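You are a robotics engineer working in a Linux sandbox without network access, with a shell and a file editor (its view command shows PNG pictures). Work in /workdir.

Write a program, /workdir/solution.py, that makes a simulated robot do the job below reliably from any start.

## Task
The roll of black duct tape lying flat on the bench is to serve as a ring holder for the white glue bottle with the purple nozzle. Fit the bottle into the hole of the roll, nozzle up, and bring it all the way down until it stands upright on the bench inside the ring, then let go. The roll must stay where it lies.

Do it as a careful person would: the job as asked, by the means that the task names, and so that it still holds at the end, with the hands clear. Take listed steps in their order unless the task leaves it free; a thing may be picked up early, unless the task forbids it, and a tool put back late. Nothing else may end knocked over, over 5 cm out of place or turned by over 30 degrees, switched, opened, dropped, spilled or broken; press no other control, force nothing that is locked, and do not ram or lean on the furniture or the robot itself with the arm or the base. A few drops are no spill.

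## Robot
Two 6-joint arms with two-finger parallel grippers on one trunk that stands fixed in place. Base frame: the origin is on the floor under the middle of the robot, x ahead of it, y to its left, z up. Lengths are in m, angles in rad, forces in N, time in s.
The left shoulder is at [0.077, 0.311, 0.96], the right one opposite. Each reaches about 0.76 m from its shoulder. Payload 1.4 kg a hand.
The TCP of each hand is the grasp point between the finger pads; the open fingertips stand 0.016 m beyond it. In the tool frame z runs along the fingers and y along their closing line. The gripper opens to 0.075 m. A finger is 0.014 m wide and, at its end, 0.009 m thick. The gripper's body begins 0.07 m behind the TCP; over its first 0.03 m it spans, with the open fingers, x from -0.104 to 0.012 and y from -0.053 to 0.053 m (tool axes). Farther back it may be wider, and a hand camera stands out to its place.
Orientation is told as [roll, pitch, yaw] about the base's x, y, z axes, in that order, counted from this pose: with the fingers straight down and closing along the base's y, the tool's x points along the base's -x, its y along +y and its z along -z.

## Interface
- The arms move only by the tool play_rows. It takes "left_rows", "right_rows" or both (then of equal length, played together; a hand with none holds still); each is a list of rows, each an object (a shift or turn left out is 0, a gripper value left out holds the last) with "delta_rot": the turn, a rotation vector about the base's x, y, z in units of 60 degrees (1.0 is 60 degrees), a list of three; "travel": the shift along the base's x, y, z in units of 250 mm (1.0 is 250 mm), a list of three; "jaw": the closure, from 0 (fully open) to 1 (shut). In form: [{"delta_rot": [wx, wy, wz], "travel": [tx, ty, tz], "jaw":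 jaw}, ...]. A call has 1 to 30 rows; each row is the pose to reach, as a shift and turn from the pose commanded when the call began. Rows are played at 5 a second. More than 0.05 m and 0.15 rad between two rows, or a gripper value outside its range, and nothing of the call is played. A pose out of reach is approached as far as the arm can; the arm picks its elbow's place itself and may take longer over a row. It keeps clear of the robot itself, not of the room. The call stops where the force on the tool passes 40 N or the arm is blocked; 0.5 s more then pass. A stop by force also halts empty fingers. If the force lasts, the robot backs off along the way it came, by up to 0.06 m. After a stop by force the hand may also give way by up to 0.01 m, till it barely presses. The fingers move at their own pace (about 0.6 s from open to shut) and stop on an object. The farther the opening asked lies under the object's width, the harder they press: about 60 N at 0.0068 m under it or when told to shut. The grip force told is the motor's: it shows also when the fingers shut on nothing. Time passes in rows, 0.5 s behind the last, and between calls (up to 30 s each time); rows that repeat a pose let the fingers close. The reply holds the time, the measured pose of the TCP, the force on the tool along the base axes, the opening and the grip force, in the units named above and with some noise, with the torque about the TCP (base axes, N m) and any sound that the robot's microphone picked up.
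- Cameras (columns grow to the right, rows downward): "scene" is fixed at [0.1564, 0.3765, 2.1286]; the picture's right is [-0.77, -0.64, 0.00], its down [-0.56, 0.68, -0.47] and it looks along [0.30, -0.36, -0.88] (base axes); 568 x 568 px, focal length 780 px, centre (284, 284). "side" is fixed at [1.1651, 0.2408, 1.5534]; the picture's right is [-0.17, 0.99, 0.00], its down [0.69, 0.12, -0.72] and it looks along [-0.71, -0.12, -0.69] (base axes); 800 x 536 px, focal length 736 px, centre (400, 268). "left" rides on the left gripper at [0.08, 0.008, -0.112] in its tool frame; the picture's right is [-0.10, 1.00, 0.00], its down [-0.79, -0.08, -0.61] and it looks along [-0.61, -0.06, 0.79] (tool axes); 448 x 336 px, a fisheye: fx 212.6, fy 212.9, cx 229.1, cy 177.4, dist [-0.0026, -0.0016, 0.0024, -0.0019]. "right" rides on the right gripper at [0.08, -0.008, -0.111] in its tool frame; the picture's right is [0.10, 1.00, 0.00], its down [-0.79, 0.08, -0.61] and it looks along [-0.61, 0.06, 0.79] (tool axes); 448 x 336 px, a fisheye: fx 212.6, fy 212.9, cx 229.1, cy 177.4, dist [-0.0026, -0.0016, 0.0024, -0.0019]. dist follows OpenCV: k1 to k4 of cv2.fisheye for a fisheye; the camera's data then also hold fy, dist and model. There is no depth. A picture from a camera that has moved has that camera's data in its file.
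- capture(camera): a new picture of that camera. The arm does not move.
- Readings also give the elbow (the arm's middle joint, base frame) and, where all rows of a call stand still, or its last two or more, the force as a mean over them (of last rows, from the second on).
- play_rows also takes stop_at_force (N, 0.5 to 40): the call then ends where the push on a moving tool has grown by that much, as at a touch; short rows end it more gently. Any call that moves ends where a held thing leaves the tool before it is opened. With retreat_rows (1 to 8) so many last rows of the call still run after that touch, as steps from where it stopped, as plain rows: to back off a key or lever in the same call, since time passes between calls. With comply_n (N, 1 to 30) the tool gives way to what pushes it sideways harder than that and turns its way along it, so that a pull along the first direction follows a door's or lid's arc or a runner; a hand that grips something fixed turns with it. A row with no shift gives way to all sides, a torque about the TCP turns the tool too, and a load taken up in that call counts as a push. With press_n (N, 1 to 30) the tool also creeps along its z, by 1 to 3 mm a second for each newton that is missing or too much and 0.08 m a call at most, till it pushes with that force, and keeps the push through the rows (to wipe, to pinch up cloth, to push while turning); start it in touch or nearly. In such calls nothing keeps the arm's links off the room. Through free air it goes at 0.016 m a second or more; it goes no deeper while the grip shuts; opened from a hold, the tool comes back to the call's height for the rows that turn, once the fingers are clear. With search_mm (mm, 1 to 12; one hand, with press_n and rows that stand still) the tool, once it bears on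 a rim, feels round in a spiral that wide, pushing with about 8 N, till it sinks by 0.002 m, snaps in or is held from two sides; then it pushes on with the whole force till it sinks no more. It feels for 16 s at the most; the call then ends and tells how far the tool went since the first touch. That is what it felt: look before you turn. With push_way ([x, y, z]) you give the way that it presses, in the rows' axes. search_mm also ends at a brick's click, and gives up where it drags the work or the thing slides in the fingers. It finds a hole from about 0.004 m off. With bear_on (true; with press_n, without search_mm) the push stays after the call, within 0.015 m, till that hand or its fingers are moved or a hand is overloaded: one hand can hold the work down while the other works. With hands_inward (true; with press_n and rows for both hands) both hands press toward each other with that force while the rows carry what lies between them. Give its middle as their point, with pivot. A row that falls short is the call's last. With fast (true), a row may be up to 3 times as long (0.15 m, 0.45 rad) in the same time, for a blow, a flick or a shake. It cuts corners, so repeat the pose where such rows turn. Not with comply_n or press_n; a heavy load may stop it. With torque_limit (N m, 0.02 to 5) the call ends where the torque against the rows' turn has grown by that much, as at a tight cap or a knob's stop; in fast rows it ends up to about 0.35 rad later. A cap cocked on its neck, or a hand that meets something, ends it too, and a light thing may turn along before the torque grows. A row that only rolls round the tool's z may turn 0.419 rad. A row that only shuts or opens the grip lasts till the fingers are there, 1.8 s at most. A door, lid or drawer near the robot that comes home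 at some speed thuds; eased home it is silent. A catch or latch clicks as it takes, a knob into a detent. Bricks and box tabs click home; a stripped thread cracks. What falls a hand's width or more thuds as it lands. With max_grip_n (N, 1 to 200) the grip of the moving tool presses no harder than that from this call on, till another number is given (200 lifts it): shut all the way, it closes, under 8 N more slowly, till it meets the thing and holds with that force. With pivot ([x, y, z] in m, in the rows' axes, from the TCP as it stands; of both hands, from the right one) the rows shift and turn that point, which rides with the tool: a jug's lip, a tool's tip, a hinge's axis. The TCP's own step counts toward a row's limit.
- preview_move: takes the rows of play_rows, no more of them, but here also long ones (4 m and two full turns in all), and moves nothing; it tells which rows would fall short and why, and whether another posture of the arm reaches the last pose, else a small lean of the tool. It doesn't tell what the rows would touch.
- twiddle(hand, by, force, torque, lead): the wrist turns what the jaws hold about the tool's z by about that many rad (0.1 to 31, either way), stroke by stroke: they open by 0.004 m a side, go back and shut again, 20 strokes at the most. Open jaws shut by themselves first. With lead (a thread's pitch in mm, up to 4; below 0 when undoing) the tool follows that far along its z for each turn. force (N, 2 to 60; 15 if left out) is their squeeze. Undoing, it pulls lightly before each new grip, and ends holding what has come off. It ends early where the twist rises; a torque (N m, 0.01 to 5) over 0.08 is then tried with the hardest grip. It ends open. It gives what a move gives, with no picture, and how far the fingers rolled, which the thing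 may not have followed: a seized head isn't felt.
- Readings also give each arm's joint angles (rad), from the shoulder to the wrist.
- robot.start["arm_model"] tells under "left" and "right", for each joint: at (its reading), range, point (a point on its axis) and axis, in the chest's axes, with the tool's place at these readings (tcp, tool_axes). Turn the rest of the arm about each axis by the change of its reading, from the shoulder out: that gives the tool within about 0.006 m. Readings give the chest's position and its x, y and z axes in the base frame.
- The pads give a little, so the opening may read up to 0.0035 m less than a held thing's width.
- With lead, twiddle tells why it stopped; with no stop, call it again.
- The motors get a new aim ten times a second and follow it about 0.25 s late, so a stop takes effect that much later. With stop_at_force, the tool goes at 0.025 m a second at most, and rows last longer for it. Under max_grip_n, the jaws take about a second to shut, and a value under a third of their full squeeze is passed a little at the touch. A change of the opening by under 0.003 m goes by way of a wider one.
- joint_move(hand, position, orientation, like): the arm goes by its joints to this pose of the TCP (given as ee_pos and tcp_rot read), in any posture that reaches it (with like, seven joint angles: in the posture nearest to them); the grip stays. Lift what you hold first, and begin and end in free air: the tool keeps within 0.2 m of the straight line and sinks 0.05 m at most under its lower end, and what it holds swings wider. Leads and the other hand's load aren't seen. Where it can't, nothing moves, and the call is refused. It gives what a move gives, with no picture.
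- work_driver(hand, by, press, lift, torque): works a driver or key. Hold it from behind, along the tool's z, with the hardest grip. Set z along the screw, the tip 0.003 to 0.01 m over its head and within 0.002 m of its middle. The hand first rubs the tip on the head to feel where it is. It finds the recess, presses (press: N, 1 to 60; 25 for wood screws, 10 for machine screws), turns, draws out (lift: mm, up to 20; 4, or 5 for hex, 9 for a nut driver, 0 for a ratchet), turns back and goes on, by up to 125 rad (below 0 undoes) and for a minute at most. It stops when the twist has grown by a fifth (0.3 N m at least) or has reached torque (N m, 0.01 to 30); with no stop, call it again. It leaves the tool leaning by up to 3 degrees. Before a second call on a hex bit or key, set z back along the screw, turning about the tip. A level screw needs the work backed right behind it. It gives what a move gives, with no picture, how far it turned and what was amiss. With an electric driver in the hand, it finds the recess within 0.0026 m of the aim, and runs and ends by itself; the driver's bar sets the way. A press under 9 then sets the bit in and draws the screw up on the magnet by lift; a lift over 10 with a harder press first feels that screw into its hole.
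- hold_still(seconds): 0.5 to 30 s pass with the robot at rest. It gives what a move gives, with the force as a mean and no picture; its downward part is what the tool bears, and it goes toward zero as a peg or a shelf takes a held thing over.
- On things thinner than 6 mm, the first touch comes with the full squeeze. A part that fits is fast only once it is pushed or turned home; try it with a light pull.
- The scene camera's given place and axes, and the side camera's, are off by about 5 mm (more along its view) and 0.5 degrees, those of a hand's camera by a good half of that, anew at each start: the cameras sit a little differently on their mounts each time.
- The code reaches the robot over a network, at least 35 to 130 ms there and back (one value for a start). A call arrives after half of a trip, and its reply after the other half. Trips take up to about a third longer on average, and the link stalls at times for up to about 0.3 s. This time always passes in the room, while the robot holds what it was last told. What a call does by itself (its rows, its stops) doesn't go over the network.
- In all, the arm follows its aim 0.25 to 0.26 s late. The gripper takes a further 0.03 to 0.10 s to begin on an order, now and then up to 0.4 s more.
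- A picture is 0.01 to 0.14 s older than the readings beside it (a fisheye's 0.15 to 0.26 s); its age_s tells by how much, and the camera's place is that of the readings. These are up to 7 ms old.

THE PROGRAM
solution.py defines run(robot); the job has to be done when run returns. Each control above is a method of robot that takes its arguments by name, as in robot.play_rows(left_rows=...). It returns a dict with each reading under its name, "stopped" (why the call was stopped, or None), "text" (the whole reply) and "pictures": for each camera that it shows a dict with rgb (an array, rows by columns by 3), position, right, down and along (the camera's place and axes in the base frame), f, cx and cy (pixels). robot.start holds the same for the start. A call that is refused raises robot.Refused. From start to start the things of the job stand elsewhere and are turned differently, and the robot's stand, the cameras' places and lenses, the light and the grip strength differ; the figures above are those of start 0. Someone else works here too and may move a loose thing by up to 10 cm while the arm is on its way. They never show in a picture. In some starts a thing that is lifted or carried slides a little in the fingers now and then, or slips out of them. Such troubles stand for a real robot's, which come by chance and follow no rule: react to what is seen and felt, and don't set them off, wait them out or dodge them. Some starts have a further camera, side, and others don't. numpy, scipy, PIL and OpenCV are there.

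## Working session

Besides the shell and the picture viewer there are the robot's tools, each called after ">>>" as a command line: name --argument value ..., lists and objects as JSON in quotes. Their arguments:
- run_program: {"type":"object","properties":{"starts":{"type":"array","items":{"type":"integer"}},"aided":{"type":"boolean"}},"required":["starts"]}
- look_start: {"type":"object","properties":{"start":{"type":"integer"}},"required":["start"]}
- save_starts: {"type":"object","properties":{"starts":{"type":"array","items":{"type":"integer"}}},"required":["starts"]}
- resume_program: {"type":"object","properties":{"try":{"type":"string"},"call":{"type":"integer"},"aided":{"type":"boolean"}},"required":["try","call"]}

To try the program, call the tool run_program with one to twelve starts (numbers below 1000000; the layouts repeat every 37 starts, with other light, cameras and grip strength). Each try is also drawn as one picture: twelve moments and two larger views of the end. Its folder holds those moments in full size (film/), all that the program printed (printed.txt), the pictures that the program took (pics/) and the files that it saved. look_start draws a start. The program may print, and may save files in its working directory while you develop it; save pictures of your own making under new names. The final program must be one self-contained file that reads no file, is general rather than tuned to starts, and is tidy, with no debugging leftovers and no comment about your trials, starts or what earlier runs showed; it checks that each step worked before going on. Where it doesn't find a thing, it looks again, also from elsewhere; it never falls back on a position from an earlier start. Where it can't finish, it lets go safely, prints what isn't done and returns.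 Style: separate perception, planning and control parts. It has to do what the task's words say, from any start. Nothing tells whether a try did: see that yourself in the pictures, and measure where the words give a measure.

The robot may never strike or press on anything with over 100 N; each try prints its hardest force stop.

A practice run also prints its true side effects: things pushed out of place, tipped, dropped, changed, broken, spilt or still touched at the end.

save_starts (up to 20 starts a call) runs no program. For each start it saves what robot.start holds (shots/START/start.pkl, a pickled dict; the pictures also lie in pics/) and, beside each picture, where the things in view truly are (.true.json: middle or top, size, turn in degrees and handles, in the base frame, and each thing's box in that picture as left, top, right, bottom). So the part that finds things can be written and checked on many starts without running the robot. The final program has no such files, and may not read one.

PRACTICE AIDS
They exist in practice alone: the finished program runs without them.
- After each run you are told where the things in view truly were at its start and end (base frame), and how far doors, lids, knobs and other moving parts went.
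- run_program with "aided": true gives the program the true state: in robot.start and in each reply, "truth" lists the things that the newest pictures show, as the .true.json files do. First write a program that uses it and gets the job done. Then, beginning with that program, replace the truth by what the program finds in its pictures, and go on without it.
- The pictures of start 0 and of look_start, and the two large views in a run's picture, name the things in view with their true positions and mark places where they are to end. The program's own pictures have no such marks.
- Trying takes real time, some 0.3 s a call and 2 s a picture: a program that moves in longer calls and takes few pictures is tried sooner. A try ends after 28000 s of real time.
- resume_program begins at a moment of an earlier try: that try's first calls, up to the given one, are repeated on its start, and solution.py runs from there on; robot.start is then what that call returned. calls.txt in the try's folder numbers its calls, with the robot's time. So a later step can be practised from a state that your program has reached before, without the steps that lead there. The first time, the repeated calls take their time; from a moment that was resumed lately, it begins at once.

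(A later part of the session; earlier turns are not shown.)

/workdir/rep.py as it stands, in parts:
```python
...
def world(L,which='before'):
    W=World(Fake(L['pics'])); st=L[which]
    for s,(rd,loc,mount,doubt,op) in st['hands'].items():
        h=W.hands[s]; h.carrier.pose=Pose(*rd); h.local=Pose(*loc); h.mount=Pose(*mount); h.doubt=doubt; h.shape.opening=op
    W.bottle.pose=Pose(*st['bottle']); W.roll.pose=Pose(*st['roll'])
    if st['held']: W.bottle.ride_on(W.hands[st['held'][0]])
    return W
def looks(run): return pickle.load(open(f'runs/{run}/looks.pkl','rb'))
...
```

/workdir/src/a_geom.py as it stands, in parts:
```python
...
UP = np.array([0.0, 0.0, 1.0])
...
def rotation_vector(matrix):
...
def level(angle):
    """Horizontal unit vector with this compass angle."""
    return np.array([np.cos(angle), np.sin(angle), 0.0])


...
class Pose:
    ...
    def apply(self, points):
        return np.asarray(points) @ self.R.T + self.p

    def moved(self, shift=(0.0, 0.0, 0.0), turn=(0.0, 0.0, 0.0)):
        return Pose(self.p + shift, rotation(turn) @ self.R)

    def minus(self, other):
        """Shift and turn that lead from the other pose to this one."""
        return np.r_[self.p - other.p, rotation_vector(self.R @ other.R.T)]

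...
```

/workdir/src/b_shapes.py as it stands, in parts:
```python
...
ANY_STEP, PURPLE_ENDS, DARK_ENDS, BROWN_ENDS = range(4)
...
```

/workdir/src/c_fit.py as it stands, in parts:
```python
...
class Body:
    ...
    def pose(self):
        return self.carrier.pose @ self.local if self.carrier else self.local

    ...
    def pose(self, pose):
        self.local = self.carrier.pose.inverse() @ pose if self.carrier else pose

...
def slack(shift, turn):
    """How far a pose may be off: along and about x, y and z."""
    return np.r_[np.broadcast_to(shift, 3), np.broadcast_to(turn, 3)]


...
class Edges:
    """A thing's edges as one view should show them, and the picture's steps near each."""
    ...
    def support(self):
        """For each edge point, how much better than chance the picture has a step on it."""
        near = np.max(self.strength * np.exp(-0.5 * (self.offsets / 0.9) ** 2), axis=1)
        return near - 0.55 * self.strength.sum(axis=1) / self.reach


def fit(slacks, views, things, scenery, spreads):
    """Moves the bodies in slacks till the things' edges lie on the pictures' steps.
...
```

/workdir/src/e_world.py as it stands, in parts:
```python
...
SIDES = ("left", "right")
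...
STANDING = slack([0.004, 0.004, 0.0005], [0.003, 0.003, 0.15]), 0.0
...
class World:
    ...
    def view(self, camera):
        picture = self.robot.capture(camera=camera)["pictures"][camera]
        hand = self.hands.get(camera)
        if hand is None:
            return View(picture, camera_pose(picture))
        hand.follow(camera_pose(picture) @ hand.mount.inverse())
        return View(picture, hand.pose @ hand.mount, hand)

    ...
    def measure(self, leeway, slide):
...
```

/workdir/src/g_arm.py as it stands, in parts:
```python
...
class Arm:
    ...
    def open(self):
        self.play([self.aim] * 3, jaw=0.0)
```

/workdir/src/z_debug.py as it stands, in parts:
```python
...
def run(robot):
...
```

>>> run_program --starts '[62,63,64,76,79,81,82,84,85,86]' --aided true

```text
start 62: the program ran to its end; ended at 124 s after 75 calls; force stops 0; side effects: none; picture: runs/016_start62/film.png
truly, at the start (base frame, m): glue bottle middle [0.63, 0.067, 0.887], turned -15.0 degrees; strand board bench top middle [1.067, -0.4, 0.791], turned -90.0 degrees; duct tape roll middle [0.669, -0.072, 0.825], turned -52.0 degrees; pliers handle middle [0.654, -0.27, 0.809], turned to 0.0 degrees (shut 0.0, open 28.0)
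truly, at the end (base frame, m): glue bottle middle [0.669, -0.071, 0.887], turned 12.0 degrees; strand board bench top middle [1.067, -0.4, 0.791], turned -90.0 degrees; duct tape roll middle [0.669, -0.072, 0.825], turned -52.0 degrees; oil dish middle [0.205, -0.575, 0.82], turned -90.0 degrees; paint brush middle [0.36, -0.63, 0.808], turned 94.0 degrees; pencil middle [0.425, -0.605, 0.804], turned -98.0 degrees; seam roller middle [0.619, -0.451, 0.812], turned -122.0 degrees; beeswax block middle [0.275, -0.69, 0.811], turned -78.0 degrees; roller wheel middle [0.658, -0.389, 0.816], turned to -0.2 degrees (shut 0.0, open 360.0); pliers handle middle [0.654, -0.27, 0.809], turned to 0.0 degrees (shut 0.0, open 28.0); eraser middle [0.475, -0.68, 0.806], turned -65.0 degrees; pliers middle [0.68, -0.273, 0.808], turned -121.0 degrees
truly, parts that move: pliers handle turns from 0 (shut) to 28 (open) degrees: 0 at the start, 0 to 0 on the way, 0 at the end; roller wheel turns from 0 (shut) to 360 (open) degrees: -0.2 at the start, -0.2 to -0.2 on the way, -0.2 at the end
SCENARIO roll 0 [ 0.039 -0.027  0.   ]
right h0.084 dip20 3>17
Setback: the right arm cannot reach that far
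right h0.084 dip20 16>20
Done: the bottle stands upright on the bench inside the roll.

start 63: the program ran to its end; ended at 92 s after 55 calls; force stops 0; side effects: none; picture: runs/016_start63/film.png
truly, at the start (base frame, m): glue bottle middle [0.62, 0.055, 0.887], turned 155.0 degrees; strand board bench top middle [1.017, -0.4, 0.791], turned -90.0 degrees; duct tape roll middle [0.595, -0.086, 0.825], turned -52.0 degrees; pliers handle middle [0.604, -0.27, 0.809], turned to 0.0 degrees (shut 0.0, open 28.0); pliers middle [0.63, -0.273, 0.808], turned -121.0 degrees; roller wheel middle [0.608, -0.389, 0.816], turned to -0.2 degrees (shut 0.0, open 360.0)
truly, at the end (base frame, m): glue bottle middle [0.597, -0.086, 0.887], turned 145.0 degrees; strand board bench top middle [1.017, -0.4, 0.791], turned -90.0 degrees; duct tape roll middle [0.595, -0.086, 0.825], turned -52.0 degrees; oil dish middle [0.155, -0.575, 0.82], turned -90.0 degrees; pencil middle [0.375, -0.605, 0.804], turned -98.0 degrees; paint brush middle [0.31, -0.63, 0.808], turned 94.0 degrees; seam roller middle [0.569, -0.451, 0.812], turned -122.0 degrees; roller wheel middle [0.608, -0.389, 0.816], turned to -0.2 degrees (shut 0.0, open 360.0); pliers handle middle [0.604, -0.27, 0.809], turned to 0.0 degrees (shut 0.0, open 28.0); pliers middle [0.63, -0.273, 0.808], turned -121.0 degrees; eraser middle [0.425, -0.68, 0.806], turned -65.0 degrees; tape measure middle [0.623, -0.559, 0.817], turned -21.0 degrees
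truly, parts that move: pliers handle turns from 0 (shut) to 28 (open) degrees: 0 at the start, 0 to 0 on the way, 0 at the end; roller wheel turns from 0 (shut) to 360 (open) degrees: -0.2 at the start, -0.2 to -0.2 on the way, -0.2 at the end; tape release button slides from 0 (shut) to 3 (open) mm: -0 at the start, -0 to -0 on the way, -0 at the end
SCENARIO roll 1 [-0.003 -0.091  0.   ]
left h0.084 dip25 -23>-35
Setback: the roll does not show where it was expected
left h0.084 dip25 -23>-35
Done: the bottle stands upright on the bench inside the roll.

start 64: the program ran to its end; ended at 64 s after 44 calls; force stops 0; side effects: none; picture: runs/016_start64/film.png
truly, at the start (base frame, m): glue bottle middle [0.586, 0.121, 0.887], turned 24.0 degrees; strand board bench top middle [1.067, -0.4, 0.791], turned -90.0 degrees; duct tape roll middle [0.605, -0.053, 0.825], turned -52.0 degrees
truly, at the end (base frame, m): glue bottle middle [0.608, -0.052, 0.887], turned 21.0 degrees; strand board bench top middle [1.067, -0.4, 0.791], turned -90.0 degrees; duct tape roll middle [0.605, -0.053, 0.825], turned -52.0 degrees; oil dish middle [0.205, -0.575, 0.82], turned -90.0 degrees; paint brush middle [0.36, -0.63, 0.808], turned 94.0 degrees; pencil middle [0.425, -0.605, 0.804], turned -98.0 degrees; beeswax block middle [0.275, -0.69, 0.811], turned -78.0 degrees; seam roller middle [0.619, -0.451, 0.812], turned -122.0 degrees; eraser middle [0.475, -0.68, 0.806], turned -65.0 degrees; roller wheel middle [0.658, -0.389, 0.816], turned to -0.2 degrees (shut 0.0, open 360.0); pliers handle middle [0.654, -0.27, 0.809], turned to 0.0 degrees (shut 0.0, open 28.0)
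truly, parts that move: pliers handle turns from 0 (shut) to 28 (open) degrees: 0 at the start, 0 to 0 on the way, 0 at the end; roller wheel turns from 0 (shut) to 360 (open) degrees: -0.2 at the start, -0.2 to -0.2 on the way, -0.2 at the end
SCENARIO roll 4 [ 0.006 -0.011  0.   ]
right h0.084 dip25 29>25
Done: the bottle stands upright on the bench inside the roll.

start 76: the program ran to its end; ended at 205 s after 119 calls; force stops 0; side effects: none; picture: runs/016_start76/film.png
truly, at the start (base frame, m): glue bottle middle [0.553, 0.183, 0.887], turned -98.0 degrees; strand board bench top middle [1.017, -0.35, 0.791], turned -90.0 degrees; duct tape roll middle [0.557, -0.04, 0.825], turned -52.0 degrees; pliers handle middle [0.604, -0.22, 0.809], turned to 0.0 degrees (shut 0.0, open 28.0); pliers middle [0.63, -0.223, 0.808], turned -121.0 degrees
truly, at the end (base frame, m): glue bottle middle [0.56, -0.038, 0.887], turned -152.0 degrees; strand board bench top middle [1.017, -0.35, 0.791], turned -90.0 degrees; duct tape roll middle [0.557, -0.04, 0.825], turned -52.0 degrees; pencil middle [0.375, -0.555, 0.804], turned -98.0 degrees; paint brush middle [0.31, -0.58, 0.808], turned 94.0 degrees; oil dish middle [0.155, -0.525, 0.82], turned -90.0 degrees; seam roller middle [0.569, -0.401, 0.812], turned -122.0 degrees; beeswax block middle [0.225, -0.64, 0.811], turned -78.0 degrees; roller wheel middle [0.608, -0.339, 0.816], turned to -0.2 degrees (shut 0.0, open 360.0); eraser middle [0.425, -0.63, 0.806], turned -65.0 degrees; pliers handle middle [0.604, -0.22, 0.809], turned to 0.0 degrees (shut 0.0, open 28.0); tape measure middle [0.623, -0.509, 0.817], turned -21.0 degrees; pliers middle [0.63, -0.223, 0.808],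 turned -121.0 degrees; sponge middle [0.31, -0.75, 0.816]
truly, parts that move: pliers handle turns from 0 (shut) to 28 (open) degrees: 0 at the start, 0 to 0 on the way, 0 at the end; roller wheel turns from 0 (shut) to 360 (open) degrees: -0.2 at the start, -0.2 to -0.2 on the way, -0.2 at the end
SCENARIO roll 5 [ 0.076 -0.037  0.   ]
right h0.084 dip20 65>37
Setback: the grip closed from 0.048 m to 0.043 m
right h0.084 dip25 53>37
Setback: the grip closed from 0.048 m to 0.044 m
right h0.084 dip25 53>37
Setback: the grip closed from 0.041 m to 0.029 m
right h0.084 dip25 39>27
Done: the bottle stands upright on the bench inside the roll.

start 79: the program ran to its end; ended at 70 s after 45 calls; force stops 0; side effects: none; picture: runs/016_start79/film.png
truly, at the start (base frame, m): glue bottle middle [0.543, -0.026, 0.887], turned -17.0 degrees; strand board bench top middle [1.017, -0.45, 0.791], turned -90.0 degrees; duct tape roll middle [0.585, -0.141, 0.825], turned -52.0 degrees
truly, at the end (base frame, m): glue bottle middle [0.587, -0.141, 0.887], turned 2.0 degrees; strand board bench top middle [1.017, -0.45, 0.791], turned -90.0 degrees; duct tape roll middle [0.585, -0.141, 0.825], turned -52.0 degrees; oil dish middle [0.155, -0.625, 0.82], turned -90.0 degrees; pencil middle [0.375, -0.655, 0.804], turned -98.0 degrees; pliers handle middle [0.604, -0.32, 0.809], turned to 0.0 degrees (shut 0.0, open 28.0); seam roller middle [0.569, -0.501, 0.812], turned -122.0 degrees; paint brush middle [0.31, -0.68, 0.808], turned 94.0 degrees; roller wheel middle [0.608, -0.439, 0.816], turned to -0.2 degrees (shut 0.0, open 360.0); pliers middle [0.63, -0.323, 0.808], turned -121.0 degrees
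truly, parts that move: pliers handle turns from 0 (shut) to 28 (open) degrees: 0 at the start, 0 to 0 on the way, 0 at the end; roller wheel turns from 0 (shut) to 360 (open) degrees: -0.2 at the start, -0.2 to -0.2 on the way, -0.2 at the end
SCENARIO roll 3 [0.019 0.    0.   ]
right h0.084 dip25 -2>15
Done: the bottle stands upright on the bench inside the roll.

start 81: the program ran to its end; ended at 163 s after 99 calls; force stops 0; side effects: none; picture: runs/016_start81/film.png
truly, at the start (base frame, m): glue bottle middle [0.678, 0.126, 0.887], turned 24.0 degrees; strand board bench top middle [1.017, -0.4, 0.791], turned -90.0 degrees; duct tape roll middle [0.56, -0.031, 0.825], turned -52.0 degrees; pliers handle middle [0.604, -0.27, 0.809], turned to 0.0 degrees (shut 0.0, open 28.0)
truly, at the end (base frame, m): glue bottle middle [0.56, -0.033, 0.887], turned -27.0 degrees; strand board bench top middle [1.017, -0.4, 0.791], turned -90.0 degrees; duct tape roll middle [0.56, -0.031, 0.825], turned -52.0 degrees; pencil middle [0.375, -0.605, 0.804], turned -98.0 degrees; paint brush middle [0.31, -0.63, 0.808], turned 94.0 degrees; seam roller middle [0.569, -0.451, 0.812], turned -122.0 degrees; roller wheel middle [0.608, -0.389, 0.816], turned to -0.2 degrees (shut 0.0, open 360.0); beeswax block middle [0.225, -0.69, 0.811], turned -78.0 degrees; pliers handle middle [0.604, -0.27, 0.809], turned to 0.0 degrees (shut 0.0, open 28.0); eraser middle [0.425, -0.68, 0.806], turned -65.0 degrees; pliers middle [0.63, -0.273, 0.808], turned -121.0 degrees; tape measure middle [0.623, -0.559, 0.817], turned -21.0 degrees
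truly, parts that move: pliers handle turns from 0 (shut) to 28 (open) degrees: 0 at the start, 0 to 0 on the way, 0 at the end; roller wheel turns from 0 (shut) to 360 (open) degrees: -0.2 at the start, -0.2 to -0.2 on the way, -0.2 at the end; tape release button slides from 0 (shut) to 3 (open) mm: -0 at the start, -0 to -0 on the way, -0 at the end
SCENARIO roll 3 [0.062 0.063 0.   ]
left h0.084 dip25 15>-23
Setback: the roll does not show where it was expected
While letting go: the right hand has no free way
left h0.084 dip25 15>-23
Setback: the grip closed from 0.044 m to 0.040 m
While letting go: the right hand has no free way
left h0.084 dip25 -9>-33
Done: the bottle stands upright on the bench inside the roll.

start 82: the program ran to its end; ended at 95 s after 56 calls; force stops 0; side effects: none; picture: runs/016_start82/film.png
truly, at the start (base frame, m): glue bottle middle [0.591, 0.166, 0.887], turned 101.0 degrees; strand board bench top middle [1.067, -0.4, 0.791], turned -90.0 degrees; duct tape roll middle [0.631, -0.062, 0.825], turned -52.0 degrees
truly, at the end (base frame, m): glue bottle middle [0.632, -0.063, 0.887], turned 127.0 degrees; strand board bench top middle [1.067, -0.4, 0.791], turned -90.0 degrees; duct tape roll middle [0.631, -0.062, 0.825], turned -52.0 degrees; oil dish middle [0.205, -0.575, 0.82], turned -90.0 degrees; paint brush middle [0.36, -0.63, 0.808], turned 94.0 degrees; pencil middle [0.425, -0.605, 0.804], turned -98.0 degrees; beeswax block middle [0.275, -0.69, 0.811], turned -78.0 degrees; seam roller middle [0.62, -0.451, 0.812], turned -122.0 degrees; roller wheel middle [0.659, -0.388, 0.816], turned to -0.2 degrees (shut 0.0, open 360.0); eraser middle [0.475, -0.68, 0.806], turned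 -65.0 degrees; pliers handle middle [0.654, -0.27, 0.809], turned to 0.0 degrees (shut 0.0, open 28.0); pliers middle [0.68, -0.273, 0.808], turned -120.0 degrees
truly, parts that move: pliers handle turns from 0 (shut) to 28 (open) degrees: 0 at the start, 0 to 0 on the way, 0 at the end; roller wheel turns from 0 (shut) to 360 (open) degrees: -0.2 at the start, -0.2 to -0.2 on the way, -0.2 at the end; tape release button slides from 0 (shut) to 3 (open) mm: -0 at the start, -0 to -0 on the way, -0 at the end
SCENARIO bottle 1 [-0.015 -0.032  0.   ]
left h0.084 dip25 -44>-32
Setback: the bottle does not stand as it did when the grip was planned
left h0.084 dip25 -63>-42
Done: the bottle stands upright on the bench inside the roll.

start 84: the program ran to its end; ended at 91 s after 60 calls; force stops 0; side effects: none; picture: runs/016_start84/film.png
truly, at the start (base frame, m): glue bottle middle [0.575, 0.25, 0.887], turned 24.0 degrees; strand board bench top middle [1.017, -0.35, 0.791], turned -90.0 degrees; duct tape roll middle [0.604, -0.043, 0.825], turned -52.0 degrees; pliers handle middle [0.604, -0.22, 0.809], turned to 0.0 degrees (shut 0.0, open 28.0); pliers middle [0.63, -0.223, 0.808], turned -120.0 degrees
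truly, at the end (base frame, m): glue bottle middle [0.602, -0.043, 0.887], turned -15.0 degrees; strand board bench top middle [1.017, -0.35, 0.791], turned -90.0 degrees; duct tape roll middle [0.604, -0.043, 0.825], turned -52.0 degrees; pencil middle [0.375, -0.555, 0.804], turned -98.0 degrees; paint brush middle [0.31, -0.58, 0.808], turned 94.0 degrees; seam roller middle [0.57, -0.401, 0.812], turned -122.0 degrees; eraser middle [0.425, -0.63, 0.806], turned -65.0 degrees; roller wheel middle [0.609, -0.338, 0.816], turned to -0.2 degrees (shut 0.0, open 360.0); tape measure middle [0.623, -0.508, 0.817], turned -21.0 degrees; pliers handle middle [0.604, -0.22, 0.809], turned to 0.0 degrees (shut 0.0, open 28.0); tape release button middle [0.646, -0.481, 0.817], slid to -0.0 (shut 0.0, open 0.003); pliers middle [0.63, -0.223, 0.808], turned -120.0 degrees; sanding block middle [0.415, -0.75, 0.815], turned -82.0 degrees
truly, parts that move: pliers handle turns from 0 (shut) to 28 (open) degrees: 0 at the start, 0 to 0 on the way, 0 at the end; roller wheel turns from 0 (shut) to 360 (open) degrees: -0.2 at the start, -0.2 to -0.2 on the way, -0.2 at the end; tape release button slides from 0 (shut) to 3 (open) mm: -0 at the start, -0 to -0 on the way, -0 at the end; measuring tape slides from 0 (shut) to 50 (open) mm: 44 at the start, 44 to 44 on the way, 44 at the end
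SCENARIO roll 4 [-0.031  0.032  0.   ]
left h0.084 dip25 15>-22
Done: the bottle stands upright on the bench inside the roll.

start 85: the program ran to its end; ended at 89 s after 65 calls; force stops 0; side effects: none; picture: runs/016_start85/film.png
truly, at the start (base frame, m): glue bottle middle [0.706, 0.178, 0.887], turned 12.0 degrees; strand board bench top middle [1.067, -0.35, 0.791], turned -90.0 degrees; duct tape roll middle [0.627, -0.013, 0.825], turned -52.0 degrees
truly, at the end (base frame, m): glue bottle middle [0.63, -0.014, 0.887], turned -15.0 degrees; strand board bench top middle [1.067, -0.35, 0.791], turned -90.0 degrees; duct tape roll middle [0.627, -0.013, 0.825], turned -52.0 degrees; pencil middle [0.425, -0.555, 0.804], turned -98.0 degrees; paint brush middle [0.36, -0.58, 0.808], turned 94.0 degrees; oil dish middle [0.205, -0.525, 0.82], turned -90.0 degrees; seam roller middle [0.619, -0.401, 0.812], turned -122.0 degrees; roller wheel middle [0.658, -0.339, 0.816], turned to -0.2 degrees (shut 0.0, open 360.0); pliers handle middle [0.654, -0.22, 0.809], turned to 0.0 degrees (shut 0.0, open 28.0); eraser middle [0.475, -0.63, 0.806], turned -65.0 degrees; beeswax block middle [0.275, -0.64, 0.811], turned -78.0 degrees; pliers middle [0.68, -0.223, 0.808], turned -121.0 degrees; tape measure middle [0.673, -0.509, 0.817], turned -21.0 degrees; tape release button middle [0.696, -0.482, 0.817], slid to -0.0 (shut 0.0, open 0.003)
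truly, parts that move: pliers handle turns from 0 (shut) to 28 (open) degrees: 0 at the start, 0 to 0 on the way, 0 at the end; roller wheel turns from 0 (shut) to 360 (open) degrees: -0.2 at the start, -0.2 to -0.2 on the way, -0.2 at the end; tape release button slides from 0 (shut) to 3 (open) mm: -0 at the start, -0 to -0 on the way, -0 at the end
SCENARIO roll 0 [-0.064 -0.034  0.   ]
left h0.084 dip25 10>-24
Done: the bottle stands upright on the bench inside the roll.

start 86: the program ran to its end; ended at 132 s after 80 calls; force stops 0; side effects: none; picture: runs/016_start86/film.png
truly, at the start (base frame, m): glue bottle middle [0.614, -0.019, 0.887], turned -120.0 degrees; strand board bench top middle [1.067, -0.45, 0.791], turned -90.0 degrees; duct tape roll middle [0.655, -0.142, 0.825], turned -52.0 degrees; pliers handle middle [0.654, -0.32, 0.809], turned to 0.0 degrees (shut 0.0, open 28.0)
truly, at the end (base frame, m): glue bottle middle [0.658, -0.141, 0.887], turned -158.0 degrees; strand board bench top middle [1.067, -0.45, 0.791], turned -90.0 degrees; duct tape roll middle [0.655, -0.142, 0.825], turned -52.0 degrees; oil dish middle [0.205, -0.625, 0.82], turned -90.0 degrees; pencil middle [0.425, -0.655, 0.804], turned -98.0 degrees; paint brush middle [0.36, -0.68, 0.808], turned 94.0 degrees; seam roller middle [0.619, -0.501, 0.812], turned -122.0 degrees; pliers handle middle [0.654, -0.32, 0.809], turned to 0.0 degrees (shut 0.0, open 28.0); roller wheel middle [0.658, -0.439, 0.816], turned to -0.2 degrees (shut 0.0, open 360.0); pliers middle [0.68, -0.323, 0.808], turned -121.0 degrees; beeswax block middle [0.275, -0.74, 0.811], turned -78.0 degrees
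truly, parts that move: pliers handle turns from 0 (shut) to 28 (open) degrees: 0 at the start, 0 to 0 on the way, 0 at the end; roller wheel turns from 0 (shut) to 360 (open) degrees: -0.2 at the start, -0.2 to -0.2 on the way, -0.2 at the end
SCENARIO roll 5 [ 0.058 -0.038  0.   ]
right h0.084 dip25 47>25
Setback: the roll does not show where it was expected
right h0.084 dip25 34>15
Done: the bottle stands upright on the bench inside the roll.
```

```bash
cd /workdir && python stats.py '016*'; for s in 62 81 85 84; do echo == $s; grep -v anchor runs/016_start$s/trace.txt | cut -c1-165 | head -16; done
```

```text
016_start62 t124 roll0 end1 tilt12 minz99 hov[3] looks18 minroll0.17 minbot0.32 err38.7 stops 0 setbacks 1 Done: th
016_start63 t92 roll0 end2 tilt1 minz99 hov[1] looks13 minroll0.06 minbot0.39 err93.1 stops 0 setbacks 1 Done: th
016_start64 t64 roll0 end3 tilt1 minz99 hov[1] looks11 minroll0.33 minbot0.44 err2.0 stops 0 setbacks 0 Done: th
016_start76 t205 roll0 end4 tilt4 minz99 hov[2] looks27 minroll0.14 minbot0.39 err77.0 stops 0 setbacks 3 Done: th
016_start79 t70 roll0 end2 tilt1 minz99 hov[5] looks11 minroll0.42 minbot0.39 err3.3 stops 0 setbacks 0 Done: th
016_start81 t163 roll0 end2 tilt7 minz99 hov[3] looks23 minroll0.08 minbot0.30 err88.1 stops 0 setbacks 4 Done: th
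016_start82 t95 roll0 end1 tilt6 minz99 hov[4] looks12 minroll0.44 minbot0.18 err17.5 stops 0 setbacks 1 Done: th
016_start84 t91 roll0 end2 tilt6 minz33 hov[3] looks16 minroll0.05 minbot0.30 err49.9 stops 0 setbacks 0 Done: th
016_start85 t89 roll0 end3 tilt4 minz5 hov[27, 11, 4] looks18 minroll0.06 minbot0.23 err68.2 stops 0 setbacks 0 Done: th
016_start86 t132 roll0 end3 tilt14 minz99 hov[3] looks19 minroll0.02 minbot0.42 err68.9 stops 0 setbacks 1 Done: th
== 62
   0.0 find_things 
   0.0 FAKE MOVE roll [ 0.03850918 -0.02698692  0.        ]
   0.0    true [0.63, 0.067, 0.887] -15.0 0 [0.669, -0.072, 0.825] op [0.0749, 0.0752]
   0.0 do_transfer right h0.084 dip20 3>17
   8.4 pick_up 
  12.6 look0 0.33/113 0.52/54 0.48/155 0.33/78 off [-75.9 163.1   0.3] err [-36.9  24.2   0.8] yaw -1 tilt 0.1/0  l:d1.00 26.2mm 3.6 r:d1.00 18.6mm 8.0
  18.2 look1 0.30/82 0.52/53 0.42/256 0.19/90 off [-74.4 162.5   0.7] err [-35.5  23.9   1.2] yaw -0 tilt 0.3/0  l:d0.10 0.1mm 0.0 r:d0.56 13.1mm 2.1
  22.0 look2 0.34/78 0.37/39 0.30/266 0.17/135 off [-74.7 160.7   1.4] err [-35.9  22.6   1.9] yaw -3 tilt 0.6/0  l:d0.10 0.2mm 0.0 r:d0.32 10.1mm 2.7
  29.3 look3 0.24/72 0.41/44 0.44/267 0.43/104 off [-71.7 158.1   3.3] err [-34.8  24.   -6.5] yaw -3 tilt 4.1/1  l:d0.10 0.1mm 0.1 r:d0.37 9.8mm 4.0
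  29.3    true [0.63, 0.068, 0.897] -6.0 1 [0.669, -0.072, 0.825] op [0.0749, 0.0438]
  36.0 look4 0.22/65 0.49/33 0.47/250 0.25/109 off [-36.2  90.4   9.9] err [-38.   23.6 -11.2] yaw -4 tilt 6.4/5  l:d0.10 0.3mm 0.1 r:d0.49 3.7mm 5.4
  40.0 look5 0.19/65 0.42/55 0.48/252 0.24/110 off [-35.1  89.9  10.1] err [-38.3  22.5 -11.1] yaw -4 tilt 7.4/5  l:d0.82 31.5mm 5.3 r:d0.10 0.5mm 0.2
  40.0 insert 
  40.0  ! insert the right arm cannot reach that far
  40.0  ! do_transfer the right arm cannot reach that far
  40.0 let_go 
== 81
   0.0 find_things 
   0.0    true [0.678, 0.126, 0.887] 24.0 0 [0.56, -0.031, 0.825] op [0.0751, 0.0749]
   0.0 do_transfer left h0.084 dip25 15>-23
   8.4 pick_up 
  12.3 look0 0.48/176 0.52/38 0.47/112 0.54/207 off [116.9 154.1   0. ] err [-1.1 -2.9  0.5] yaw 175 tilt 0.0/0  l:d1.00 7.3mm 3.2 r:d1.00 14.3mm 3.2
  17.4 look1 0.42/269 0.57/54 0.44/82 0.54/214 off [116.4 153.5   0.1] err [-1.6 -3.3  0.6] yaw 175 tilt 0.1/0  l:d0.46 8.7mm 1.9 r:d0.10 0.1mm 0.1
  21.1 look2 0.41/266 0.00/0 0.37/61 0.55/212 off [116.3 153.3   0. ] err [-1.7 -3.5  0.5] yaw 175 tilt 0.1/0  l:d0.34 3.7mm 1.8 r:d0.10 0.2mm 0.0
  27.9 FAKE MOVE roll [0.0621993  0.06342681 0.        ]
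  27.9 look3 0.35/272 0.13/73 0.36/41 0.08/128 off [57.  86.4 11. ] err [-59.1 -68.4   0.5] yaw 175 tilt 1.9/0  l:d0.33 3.0mm 0.9 r:d0.10 0.9mm 0.5
  27.9 look4 0.37/265 0.25/69 0.29/54 0.11/124 off [66.6 74.2 31.7] err [-64.4 -81.3  20.4] yaw 172 tilt 7.9/0  l:d0.73 22.4mm 10.8 r:d0.50 2.1mm 2.2
  27.9  ! pick_up the roll does not show where it was expected
  27.9    true [0.679, 0.124, 0.898] 23.0 0 [0.56, -0.031, 0.825] op [0.0429, 0.0749]
  27.9  ! do_transfer the roll does not show where it was expected
  27.9 let_go 
  27.9 look5 0.31/294 0.26/68 0.20/51 0.09/129 off [77.3 71.8 18.7] err [-64.3 -83.3   5.2] yaw 171 tilt 14.9/0  l:d0.73 23.1mm 11.5 r:d0.50 2.6mm 2.4
  27.9 look6 0.37/254 0.30/72 0.10/60 0.54/215 off [67.9 65.4 31.4] err [-67.3 -88.1  19.4] yaw 170 tilt 10.7/0  l:d1.00 27.5mm 14.0 r:d0.90 86.6mm 4.1
== 85
   0.0 find_things 
   0.0 FAKE MOVE roll [-0.06444278 -0.03446724  0.        ]
   0.0    true [0.706, 0.178, 0.887] 12.0 0 [0.627, -0.013, 0.825] op [0.075, 0.0751]
   0.0 do_transfer left h0.084 dip25 10>-24
   8.6 pick_up 
  13.3 look0 0.51/183 0.00/0 0.16/91 0.33/183 off [144.8 224.2   0.1] err [65.8 33.2  0.6] yaw 0 tilt 0.0/0  l:d1.00 23.0mm 1.3 r:d1.00 55.1mm 9.3
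  18.7 look1 0.49/267 0.00/0 0.18/75 0.31/182 off [145.4 223.5   0.1] err [66.4 32.5  0.6] yaw 1 tilt 0.0/0  l:d0.48 6.1mm 0.7 r:d0.10 0.2mm 0.1
  22.3 look2 0.48/253 0.00/0 0.21/48 0.32/183 off [144.1 223.3   0. ] err [65.1 32.3  0.5] yaw 0 tilt 0.0/0  l:d0.31 1.9mm 0.8 r:d0.10 0.2mm 0.1
  28.0 look3 0.42/252 0.00/0 0.22/47 0.33/175 off [148.3 220.1  12.6] err [68.2 30.8  1.1] yaw 1 tilt 0.2/0  l:d0.30 2.7mm 0.1 r:d0.10 0.3mm 0.2
  28.0    true [0.707, 0.176, 0.899] 12.0 0 [0.627, -0.013, 0.825] op [0.041, 0.0751]
  34.1 look4 0.44/253 0.00/0 0.16/57 0.33/179 off [114.6 179.1  16.3] err [65.6 35.2  4.8] yaw 0 tilt 0.7/0  l:d0.40 7.0mm 0.4 r:d0.10 0.1mm 0.2
  40.1 look5 0.39/247 0.10/62 0.06/71 0.29/185 off [ 86.9 127.3   7.4] err [68.  34.1  0.9] yaw 0 tilt 0.6/0  l:d0.41 4.4mm 0.6 r:d0.10 0.2mm 0.1
  40.1 look6 0.43/260 0.24/111 0.08/58 0.44/146 off [ 55.4 107.9   0.4] err [44.  14.3 -6.4] yaw -9 tilt 5.0/0  l:d0.81 32.7mm 10.3 r:d0.50 26.5mm 5.0
  47.9 look7 0.39/257 0.23/127 0.06/65 0.44/149 off [53.3 81.6 10.4] err [47.  14.2 -4.1] yaw -10 tilt 1.5/4  l:d0.24 2.4mm 1.2 r:d0.10 0.5mm 0.1
  50.8 look8 0.36/263 0.24/126 0.04/71 0.50/163 off [54.1 80.7  9.7] err [47.3 13.9 -4.8] yaw -11 tilt 1.6/4  l:d0.10 0.2mm 0.2 r:d0.39 8.9mm 2.9
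  50.8 insert 
== 84
   0.0 find_things 
   0.0    true [0.575, 0.25, 0.887] 24.0 0 [0.604, -0.043, 0.825] op [0.0748, 0.0751]
   0.0 do_transfer left h0.084 dip25 15>-22
   8.0 pick_up 
  12.1 look0 0.52/150 0.43/66 0.56/54 0.51/204 off [-25.9 294.8  -0. ] err [3.1 1.8 0.5] yaw 0 tilt 0.0/0  l:d1.00 18.0mm 5.5 r:d1.00 9.5mm 1.1
  17.6 look1 0.50/273 0.49/36 0.52/50 0.51/206 off [-25.6 295.7   0.2] err [3.3 3.  0.7] yaw 0 tilt 0.2/0  l:d0.57 6.7mm 1.6 r:d0.10 0.2mm 0.0
  21.4 look2 0.52/276 0.00/0 0.54/54 0.51/207 off [-26.  295.2   0.1] err [2.9 2.5 0.6] yaw 0 tilt 0.2/0  l:d0.33 3.3mm 1.0 r:d0.10 0.0mm 0.0
  26.9 look3 0.40/261 0.00/0 0.53/52 0.50/205 off [-25.  296.8  15.1] err [3.  3.2 0.6] yaw 1 tilt 0.3/0  l:d0.31 1.5mm 0.0 r:d0.10 0.1mm 0.1
  26.9    true [0.576, 0.251, 0.902] 24.0 0 [0.604, -0.043, 0.825] op [0.0426, 0.0751]
  33.0 FAKE MOVE roll [-0.03107776  0.03237273  0.        ]
  33.0 look4 0.42/263 0.51/63 0.51/67 0.05/190 off [ 11.6 200.5  10.3] err [ 33.2 -29.4  -2.2] yaw -1 tilt 1.6/1  l:d0.44 3.1mm 2.0 r:d0.10 0.4mm 0.3
  33.0 look5 0.43/261 0.54/65 0.11/78 0.51/201 off [ 10.4 196.3   7.9] err [ 31.1 -32.8  -4.6] yaw 0 tilt 1.6/1  l:d0.84 7.0mm 1.1 r:d0.50 24.7mm 5.8
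  43.3 look6 0.41/267 0.42/117 0.12/74 0.50/205 off [ 23.3 130.6   5.9] err [ 39.4 -33.7 -10.6] yaw 1 tilt 1.1/1  l:d0.44 7.7mm 1.2 r:d0.10 0.2mm 0.1
  49.9 look7 0.39/259 0.32/161 0.12/71 0.50/209 off [32.5 70.3 11.2] err [ 46.2 -32.6 -12.4] yaw 2 tilt 2.2/3  l:d0.44 7.6mm 2.5 r:d0.10 0.2mm 0.3
  49.9 insert 
  53.3 look8 0.40/265 0.05/284 0.06/124 0.49/209 off [25.8 68.2 68.4] err [ 49.9 -33.7 -11.1] yaw 1 tilt 0.6/2  l:d0.29 4.1mm 0.6 r:d0.10 0.2mm 0.3
```

```bash
cd /workdir && cat > t_moved.py <<'EOF'
import os; os.environ['OMP_NUM_THREADS']=os.environ['OPENBLAS_NUM_THREADS']='1'
import sys,glob,zlib
from rep import *
from multiprocessing import Pool
cv2.setNumThreads(1)
def feats(W):
    views=[W.view(s) for s in SIDES]; f={}
    f['ag']=[]; f['cap']=[]
    for v in views:
        for t in W.things:
            e=Edges(v,t,W.scenery); s=e.support(); f['ag'].append((s.sum()/(len(s)+10),len(s)))
            if t is W.bottle:
                c=s[e.kinds==PURPLE_ENDS]; f['cap'].append((c.sum()/(len(c)+1e-9),len(c)))
    f['hand']=[(1000*np.linalg.norm(h.local.p),np.degrees(np.linalg.norm(rotation_vector(h.local.R)))) for h in W.hands.values()]
    return f,views
def err(W,L):
    b,r=L['truth']; c=W.bottle.pose.apply(0.0875*UP)-W.roll.pose.apply(0.025*UP); return 1000*np.linalg.norm(c-(np.array(b['centre'])-r['centre']))
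def one(run):
    Ls=looks(run); rng=np.random.default_rng(zlib.crc32(run.encode())); out=[]
    firsts=[i for i,L in enumerate(Ls) if min(h[3] for h in L['before']['hands'].values())>0.6][:2]
    for i in firsts:
        L=Ls[i]
        for k in range(7):
            W=world(L); what=None; sh=0
            if k:
                what=['bottle','roll'][k%2]; sh=rng.uniform(.015,.1); b=getattr(W,what); b.pose=b.pose.moved(sh*level(rng.uniform(0,6.3)))
            rel0=W.bottle.pose.p-W.roll.pose.p; d0=[h.doubt for h in W.hands.values()]; l0=[h.local for h in W.hands.values()]
            try: W.measure(*STANDING); ok=True
            except Setback: ok=False
            r=dict(run=run,i=i,what=what,sh=1000*sh,ok=ok)
            if ok:
                f,views=feats(W); r.update(f,err=err(W,L),change=1000*np.linalg.norm(W.bottle.pose.p-W.roll.pose.p-rel0))
                r['dh']=[(1000*np.linalg.norm(h.local.minus(l)[:3])/d,np.degrees(np.linalg.norm(h.local.minus(l)[3:]))/d) for h,l,d in zip(W.hands.values(),l0,d0)]
                sl={h:slack(0.010,0.06) for h in W.hands.values()}; sl[W.bottle]=slack([.05,.05,.0005],[.003,.003,.15]); sl[W.roll]=slack([0.001,0.001,0.0001],0.0005)
                rel1=W.bottle.pose.p-W.roll.pose.p
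                fit(sl,views,W.things,W.scenery,(2.5,1.5,1.0,1.0))
                r['free']=1000*np.linalg.norm(W.bottle.pose.p-W.roll.pose.p-rel0); r['err2']=err(W,L)
            out.append(r)
    return out
if __name__=='__main__':
    runs=[os.path.basename(r) for p in ('014*','015*') for r in sorted(glob.glob('runs/'+p))]
    R=sum(Pool(2).map(one,runs,1),[]); pickle.dump(R,open('v/moved.pkl','wb'))
    print('unmoved',sum(r['ok'] for r in R if not r['what']),sum(1 for r in R if not r['what']),'moved accepted',sum(r['ok'] for r in R if r['what']),sum(1 for r in R if r['what']),'wrong',sum(r['ok'] and r['err']>10 for r in R))
    S=[r for r in R if not r['what']]
    print('right: min cap',sorted(round(min([c for c,n in r['cap'] if n>10],default=9),2) for r in S)[:8],'free',sorted(round(r['free'],1) for r in S)[-6:],'hand',np.max([r['hand'] for r in S],axis=(0,1)).round(1))
    for r in R:
        if r['ok'] and r['err']>10: print(r['run'][9:],r['what'][0],f"sh{r['sh']:.0f} err{r['err']:.0f}>{r['err2']:.0f} ch{r['change']:.0f}>{r['free']:.0f}",' '.join(f'{a:.2f}/{n}' for a,n in r['ag']),'cap',' '.join(f'{a:.2f}' for a,n in r['cap']),' '.join(f'{a:.0f},{n:.0f}' for a,n in r['hand']))
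EOF
time python t_moved.py | head -60
```

```text
unmoved 32 32 moved accepted 108 192 wrong 103
right: min cap [np.float64(0.29), np.float64(0.3), np.float64(0.31), np.float64(0.32), np.float64(0.32), np.float64(0.33), np.float64(0.35), np.float64(0.37)] free [np.float64(3.6), np.float64(3.8), np.float64(4.1), np.float64(4.4), np.float64(5.5), np.float64(6.2)] hand [26.6  5.7]
39 r sh36 err28>2 ch12>37 0.49/190 0.23/98 0.49/210 0.07/23 cap 0.33 0.33 23,7 12,6
39 r sh28 err25>20 ch11>16 0.56/199 0.54/88 0.48/216 0.12/3 cap 0.40 0.33 44,7 14,3
39 r sh19 err12>16 ch14>18 0.51/176 0.54/91 0.49/212 0.13/2 cap 0.41 0.33 15,7 12,7
41 b sh73 err71>69 ch4>6 0.48/212 0.15/57 0.37/65 0.52/207 cap 0.46 0.00 64,3 23,8
41 b sh64 err61>60 ch4>12 0.15/160 0.64/72 0.51/207 0.16/102 cap 0.00 0.50 20,4 65,9
42 b sh25 err20>20 ch7>7 0.51/200 0.72/98 0.51/116 0.46/201 cap 0.46 0.00 35,10 34,11
42 b sh47 err40>30 ch7>20 0.30/181 0.64/101 0.07/133 0.47/203 cap 0.42 0.00 9,5 13,2
42 b sh30 err12>5 ch18>25 0.52/198 0.38/92 0.44/112 0.51/160 cap 0.47 0.00 25,5 15,4
44 b sh75 err76>70 ch1>7 0.12/165 0.46/197 0.36/92 0.50/188 cap 0.00 0.53 22,2 17,5
44 b sh85 err84>70 ch2>18 0.26/174 0.48/194 0.13/104 0.50/205 cap 0.32 0.00 6,6 19,4
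44 r sh21 err12>12 ch16>17 0.57/195 0.49/193 0.60/95 0.49/200 cap 0.56 0.54 32,3 31,5
45 r sh74 err67>56 ch4>15 0.49/208 0.29/43 0.16/108 0.55/206 cap 0.41 -0.00 7,6 58,10
45 r sh28 err25>21 ch9>17 0.50/206 0.57/44 0.45/96 0.57/203 cap 0.42 0.28 16,6 35,5
45 r sh22 err12>8 ch8>14 0.50/213 0.53/42 0.54/97 0.54/200 cap 0.41 0.40 6,2 25,3
47 r sh58 err52>40 ch7>27 0.48/202 0.41/67 0.09/104 0.51/221 cap 0.42 -0.00 16,9 12,15
47 b sh25 err25>24 ch3>6 0.54/203 0.66/65 0.56/58 0.50/218 cap 0.47 0.00 34,5 19,6
47 b sh22 err11>11 ch15>20 0.53/202 0.61/65 0.56/58 0.50/216 cap 0.47 0.00 28,5 11,2
48 r sh27 err18>18 ch15>16 0.57/200 0.54/174 0.58/109 0.53/199 cap 0.47 0.55 12,4 37,4
48 r sh30 err19>16 ch17>31 0.56/200 0.19/180 0.52/101 0.52/198 cap 0.47 0.52 15,8 39,4
48 b sh76 err74>54 ch5>29 0.28/172 0.54/165 0.13/103 0.46/205 cap 0.40 0.00 17,7 9,5
48 r sh72 err80>84 ch3>7 0.55/206 0.25/36 0.12/83 0.30/231 cap 0.44 0.00 12,4 50,12
48 b sh37 err36>20 ch6>24 0.29/169 0.55/194 0.45/98 0.52/201 cap 0.41 0.67 45,11 12,2
49 r sh20 err22>22 ch4>4 0.51/167 0.30/94 0.18/214 0.53/252 cap 0.35 0.04 31,8 16,3
49 b sh23 err23>22 ch2>3 0.51/163 0.38/91 0.18/210 0.53/243 cap 0.31 0.05 21,5 9,4
51 r sh41 err33>31 ch9>12 0.52/181 0.39/192 0.13/94 0.52/199 cap 0.41 0.00 27,13 21,12
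51 b sh51 err45>40 ch9>21 0.35/166 0.44/139 0.13/110 0.51/192 cap 0.32 0.00 46,9 38,9
51 r sh32 err26>21 ch10>17 0.49/170 0.48/137 0.05/126 0.52/199 cap 0.43 0.00 30,6 8,6
51 b sh59 err47>44 ch10>15 0.10/166 0.41/186 0.32/119 0.51/183 cap 0.00 0.51 12,2 7,4
51 b sh28 err19>17 ch16>20 0.51/174 0.21/188 0.60/124 0.51/200 cap 0.43 0.54 44,8 21,9
51 r sh35 err23>12 ch11>23 0.39/130 0.28/65 0.57/217 0.23/121 cap 0.44 0.55 13,4 12,3
51 r sh26 err11>9 ch20>23 0.39/129 0.57/54 0.56/217 0.64/108 cap 0.47 0.53 32,4 21,4
52 r sh33 err25>18 ch5>14 0.50/210 0.41/71 0.15/109 0.50/193 cap 0.49 0.00 9,4 9,10
52 b sh52 err47>44 ch5>10 0.51/208 0.27/90 0.14/107 0.51/195 cap 0.51 0.00 52,7 14,2
52 r sh39 err24>22 ch13>18 0.49/213 0.55/70 0.46/87 0.49/205 cap 0.50 0.00 13,8 32,4
52 r sh28 err26>24 ch5>7 0.48/210 0.54/72 0.49/86 0.51/202 cap 0.50 0.00 11,7 52,8
53 b sh35 err31>31 ch2>2 0.15/213 0.68/155 0.38/108 0.53/207 cap 0.03 0.54 5,6 28,5
53 r sh29 err19>17 ch20>22 0.54/224 0.67/154 0.55/110 0.52/201 cap 0.45 0.50 10,6 38,8
53 b sh53 err51>49 ch4>6 0.11/191 0.67/154 0.33/106 0.52/207 cap 0.00 0.54 11,3 8,5
53 b sh30 err16>7 ch15>30 0.54/226 0.20/149 0.48/114 0.49/205 cap 0.48 0.44 20,4 15,7
54 r sh68 err63>54 ch4>14 0.58/169 0.00/0 0.36/119 0.57/178 cap 0.50 0.49 13,5 75,7
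54 b sh64 err59>52 ch4>15 0.58/165 0.00/0 0.10/120 0.56/201 cap 0.50 0.03 65,9 21,8
54 r sh32 err28>23 ch4>9 0.58/163 0.00/0 0.18/91 0.58/172 cap 0.49 0.00 16,4 34,4
54 b sh30 err24>15 ch5>20 0.58/163 0.00/0 0.44/121 0.58/174 cap 0.50 0.45 38,5 6,4
54 r sh63 err58>42 ch5>22 0.58/164 0.00/0 0.34/109 0.57/174 cap 0.49 0.42 15,4 67,4
54 b sh41 err38>37 ch4>4 0.58/164 0.35/11 0.50/120 0.57/207 cap 0.50 0.58 44,10 28,11
54 b sh89 err87>74 ch3>16 0.06/138 0.47/75 0.34/112 0.56/201 cap 0.00 0.60 18,4 23,9
54 r sh56 err54>55 ch1>6 0.57/142 0.15/78 0.16/98 0.55/201 cap 0.48 0.00 23,5 65,4
54 b sh41 err37>20 ch4>23 0.57/145 0.00/0 0.42/110 0.56/203 cap 0.49 0.63 35,7 19,6
54 r sh42 err41>23 ch3>22 0.57/143 0.00/0 0.44/115 0.55/203 cap 0.49 0.64 18,5 48,5
54 b sh18 err16>15 ch3>4 0.57/148 0.45/68 0.53/121 0.55/199 cap 0.49 0.60 9,6 20,6
38 r sh58 err59>60 ch2>6 0.11/138 0.44/205 0.58/142 0.00/0 cap 0.00 0.51 46,1 11,3
40 r sh32 err26>26 ch4>5 0.43/198 0.48/203 0.40/88 0.47/193 cap 0.52 0.00 34,11 41,8
40 b sh45 err48>48 ch9>9 0.50/145 0.13/39 0.15/227 0.46/189 cap 0.58 -0.00 30,6 26,4
43 b sh47 err48>52 ch9>10 0.21/190 0.63/110 0.11/110 0.47/213 cap 0.00 0.00 25,4 20,5
43 r sh38 err30>23 ch5>15 0.55/234 0.29/108 0.04/129 0.46/210 cap 0.39 0.00 26,11 36,8
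46 b sh19 err17>12 ch4>11 0.54/133 0.60/64 0.41/92 0.54/201 cap 0.48 0.48 25,2 10,4
46 r sh58 err54>41 ch2>16 0.52/138 0.23/69 0.07/111 0.53/204 cap 0.46 0.00 10,5 47,9
46 b sh71 err66>61 ch3>10 0.19/150 0.54/58 0.32/103 0.53/207 cap 0.00 0.39 14,1 15,4
real	3m42.153s
user	6m36.373s
sys	0m16.879s
```

```bash
cd /workdir && ls runs/015_start46 runs/015_start46/film | head -30; ls runs/015_start46/pics | head -5; cat dbg.py | head -30; python - <<'EOF'
from PIL import Image; import glob
print([ (f.split('/')[-1],Image.open(f).size) for f in sorted(glob.glob('/workdir/runs/015_start46/film/*.png'))[:3]])
EOF
cat $(ls runs/015_start46/pics/*scene.json | head -1)
```

```text
runs/015_start46:
calls.txt
film
film.png
looks.pkl
pics
plays.pkl
printed.txt
solution.py
trace.txt

runs/015_start46/film:
00_0s.png
01_9s.png
02_17s.png
03_31s.png
04_43s.png
05_50s.png
06_65s.png
07_72s.png
08_86s.png
09_101s.png
10_108s.png
11_115s.png
000_left.json
000_left.png
000_right.json
000_right.png
000_scene.json
import pickle, numpy as np, cv2, glob, json
np.set_printoptions(precision=4,suppress=True,linewidth=200)
def load_src(*names):
    g={}
    exec(compile(''.join(open('src/'+n+'.py').read() for n in names),'srcall','exec'),g); return g
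def thing(r,name):
    for t in r['truth']:
        if t['name']==name: return t
COL=[(0,255,0),(255,255,0),(255,0,0),(0,255,255)]
def draw(view,edges,sc=3,size=None,pad=15,label=''):
    im=cv2.resize(view.rgb,None,fx=sc,fy=sc,interpolation=cv2.INTER_CUBIC)
    P=[]
    for e in edges:
        for p,k in zip(e.pixels,e.kinds):
            cv2.circle(im,tuple(np.round((p+0.5)*sc-0.5).astype(int)),1 if sc>2 else 0,COL[k],-1); P.append(p)
    if size and P:
        P=np.array(P); lo=np.maximum((P.min(0)-pad)*sc,0).astype(int); hi=((P.max(0)+pad)*sc).astype(int)
        im=im[lo[1]:hi[1],lo[0]:hi[0]]
    if size:
        f=min(size[0]/im.shape[1],size[1]/im.shape[0]); im=cv2.resize(im,None,fx=f,fy=f,interpolation=cv2.INTER_AREA)[:size[1],:size[0]]
    if view.fisheye: im=im[::-1,::-1]
    im=np.ascontiguousarray(im)
    if size: im=np.pad(im,((0,size[1]-im.shape[0]),(0,size[0]-im.shape[1]),(0,0)))
    cv2.putText(im,label,(3,14),0,0.45,(255,128,0),1)
    return im
def montage(ims,n,out):
    ims=list(ims)
    H=max(i.shape[0] for i in ims);W=max(i.shape[1] for i in ims)
    ims=[np.pad(i,((0,H-i.shape[0]),(0,W-i.shape[1]),(0,0))) for i in ims]
    while len(ims)%n: ims.append(ims[0]*0)
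[('00_0s.png', (640, 400)), ('01_9s.png', (640, 400)), ('02_17s.png', (640, 400))]
{"position": [0.1917, 0.1953, 1.8034], "right": [-0.4012, -0.916, 0.0], "down": [-0.8237, 0.3608, -0.4374], "along": [0.4006, -0.1755, -0.8993], "f": 780.3, "cx": 284.0, "cy": 284.0, "age_s": 0.045}
```

```bash
cd /workdir && cat > t_cap.py <<'EOF'
from t_moved import *
def one(run):
    out=[]
    for i,L in enumerate(looks(run)):
        if not all(L['truth']): continue
        W=world(L,'after'); f,_=feats(W); out.append(dict(f,run=run,i=i,err=err(W,L),held=L['after']['held'],op=[L['after']['hands'][s][4] for s in SIDES]))
    return out
if __name__=='__main__':
    runs=[os.path.basename(r) for p in sys.argv[1:] for r in sorted(glob.glob('runs/'+p))]
    R=sum(Pool(2).map(one,runs,1),[]); print(len(R))
    C=sorted((c,n,r['run'],r['i'],SIDES[k],r['held'],round(r['err'],1),np.round(r['op'],3)) for r in R for k,(c,n) in enumerate(r['cap']) if n>=12)
    for c in C[:22]: print(f'{c[0]:.2f}',*c[1:])
    print('n<12:',sum(n<12 for r in R for c,n in r['cap']),'quantiles',np.quantile([c[0] for c in C],[.01,.05,.5]).round(2),'hand max',np.max([r['hand'] for r in R],axis=(0,1)).round(1))
    Q=sorted((r['ag'][k][0]*(r['ag'][k][1]+10)/r['ag'][k][1],r['ag'][k][1],r['run'],r['i'],k) for r in R for k in (1,3) if r['ag'][k][1]>60)
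    print([(round(float(q[0]),2),)+q[1:] for q in Q[:6]])
EOF
time python t_cap.py '009*' '012*' '013*' '014*' '015*'
```

```text
842
-0.02 31 009_start9 45 right [] 1.4 [0.075 0.075]
-0.00 13 009_start17 21 right ['right'] 0.7 [0.075 0.041]
-0.00 12 012_start13 11 right [] 2.2 [0.075 0.075]
-0.00 13 014_start39 2 left [] 5.1 [0.075 0.075]
-0.00 19 009_start9 48 right ['right'] 2.4 [0.075 0.043]
-0.00 18 009_start9 47 right ['right'] 4.4 [0.075 0.043]
-0.00 12 009_start13 11 right [] 2.8 [0.075 0.075]
-0.00 13 012_start21 18 right ['right'] 2.6 [0.075 0.042]
-0.00 38 009_start21 10 right ['left'] 40.6 [0.042 0.075]
-0.00 13 012_start22 4 left ['left'] 17.7 [0.051 0.075]
-0.00 13 009_start6 33 right ['right'] 1.3 [0.075 0.044]
-0.00 16 014_start52 5 left ['left'] 6.0 [0.042 0.075]
0.00 13 014_start39 2 right [] 5.1 [0.075 0.075]
0.00 14 012_start13 15 right ['right'] 1.7 [0.075 0.041]
0.00 14 009_start9 34 left [] 0.6 [0.075 0.075]
0.00 12 009_start6 35 right ['right'] 0.9 [0.075 0.044]
0.00 16 012_start9 23 right ['right'] 2.1 [0.075 0.041]
0.00 12 012_start22 5 left ['left'] 2.3 [0.051 0.075]
0.00 14 012_start13 16 left ['right'] 0.9 [0.075 0.041]
0.00 21 013_start0 15 right ['right'] 2.0 [0.075 0.041]
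0.00 12 012_start21 17 right ['right'] 2.5 [0.075 0.042]
0.00 12 012_start13 12 right ['right'] 1.7 [0.075 0.041]
n<12: 628 quantiles [-0.    0.    0.28] hand max [47.8  9. ]
[(0.06, 109, '009_start21', 10, 1), (0.1, 144, '009_start21', 11, 1), (0.29, 150, '009_start6', 11, 1), (0.29, 91, '009_start6', 14, 3), (0.3, 102, '012_start13', 14, 3), (0.3, 98, '015_start46', 14, 3)]
real	0m16.496s
user	0m29.026s
sys	0m1.449s
```

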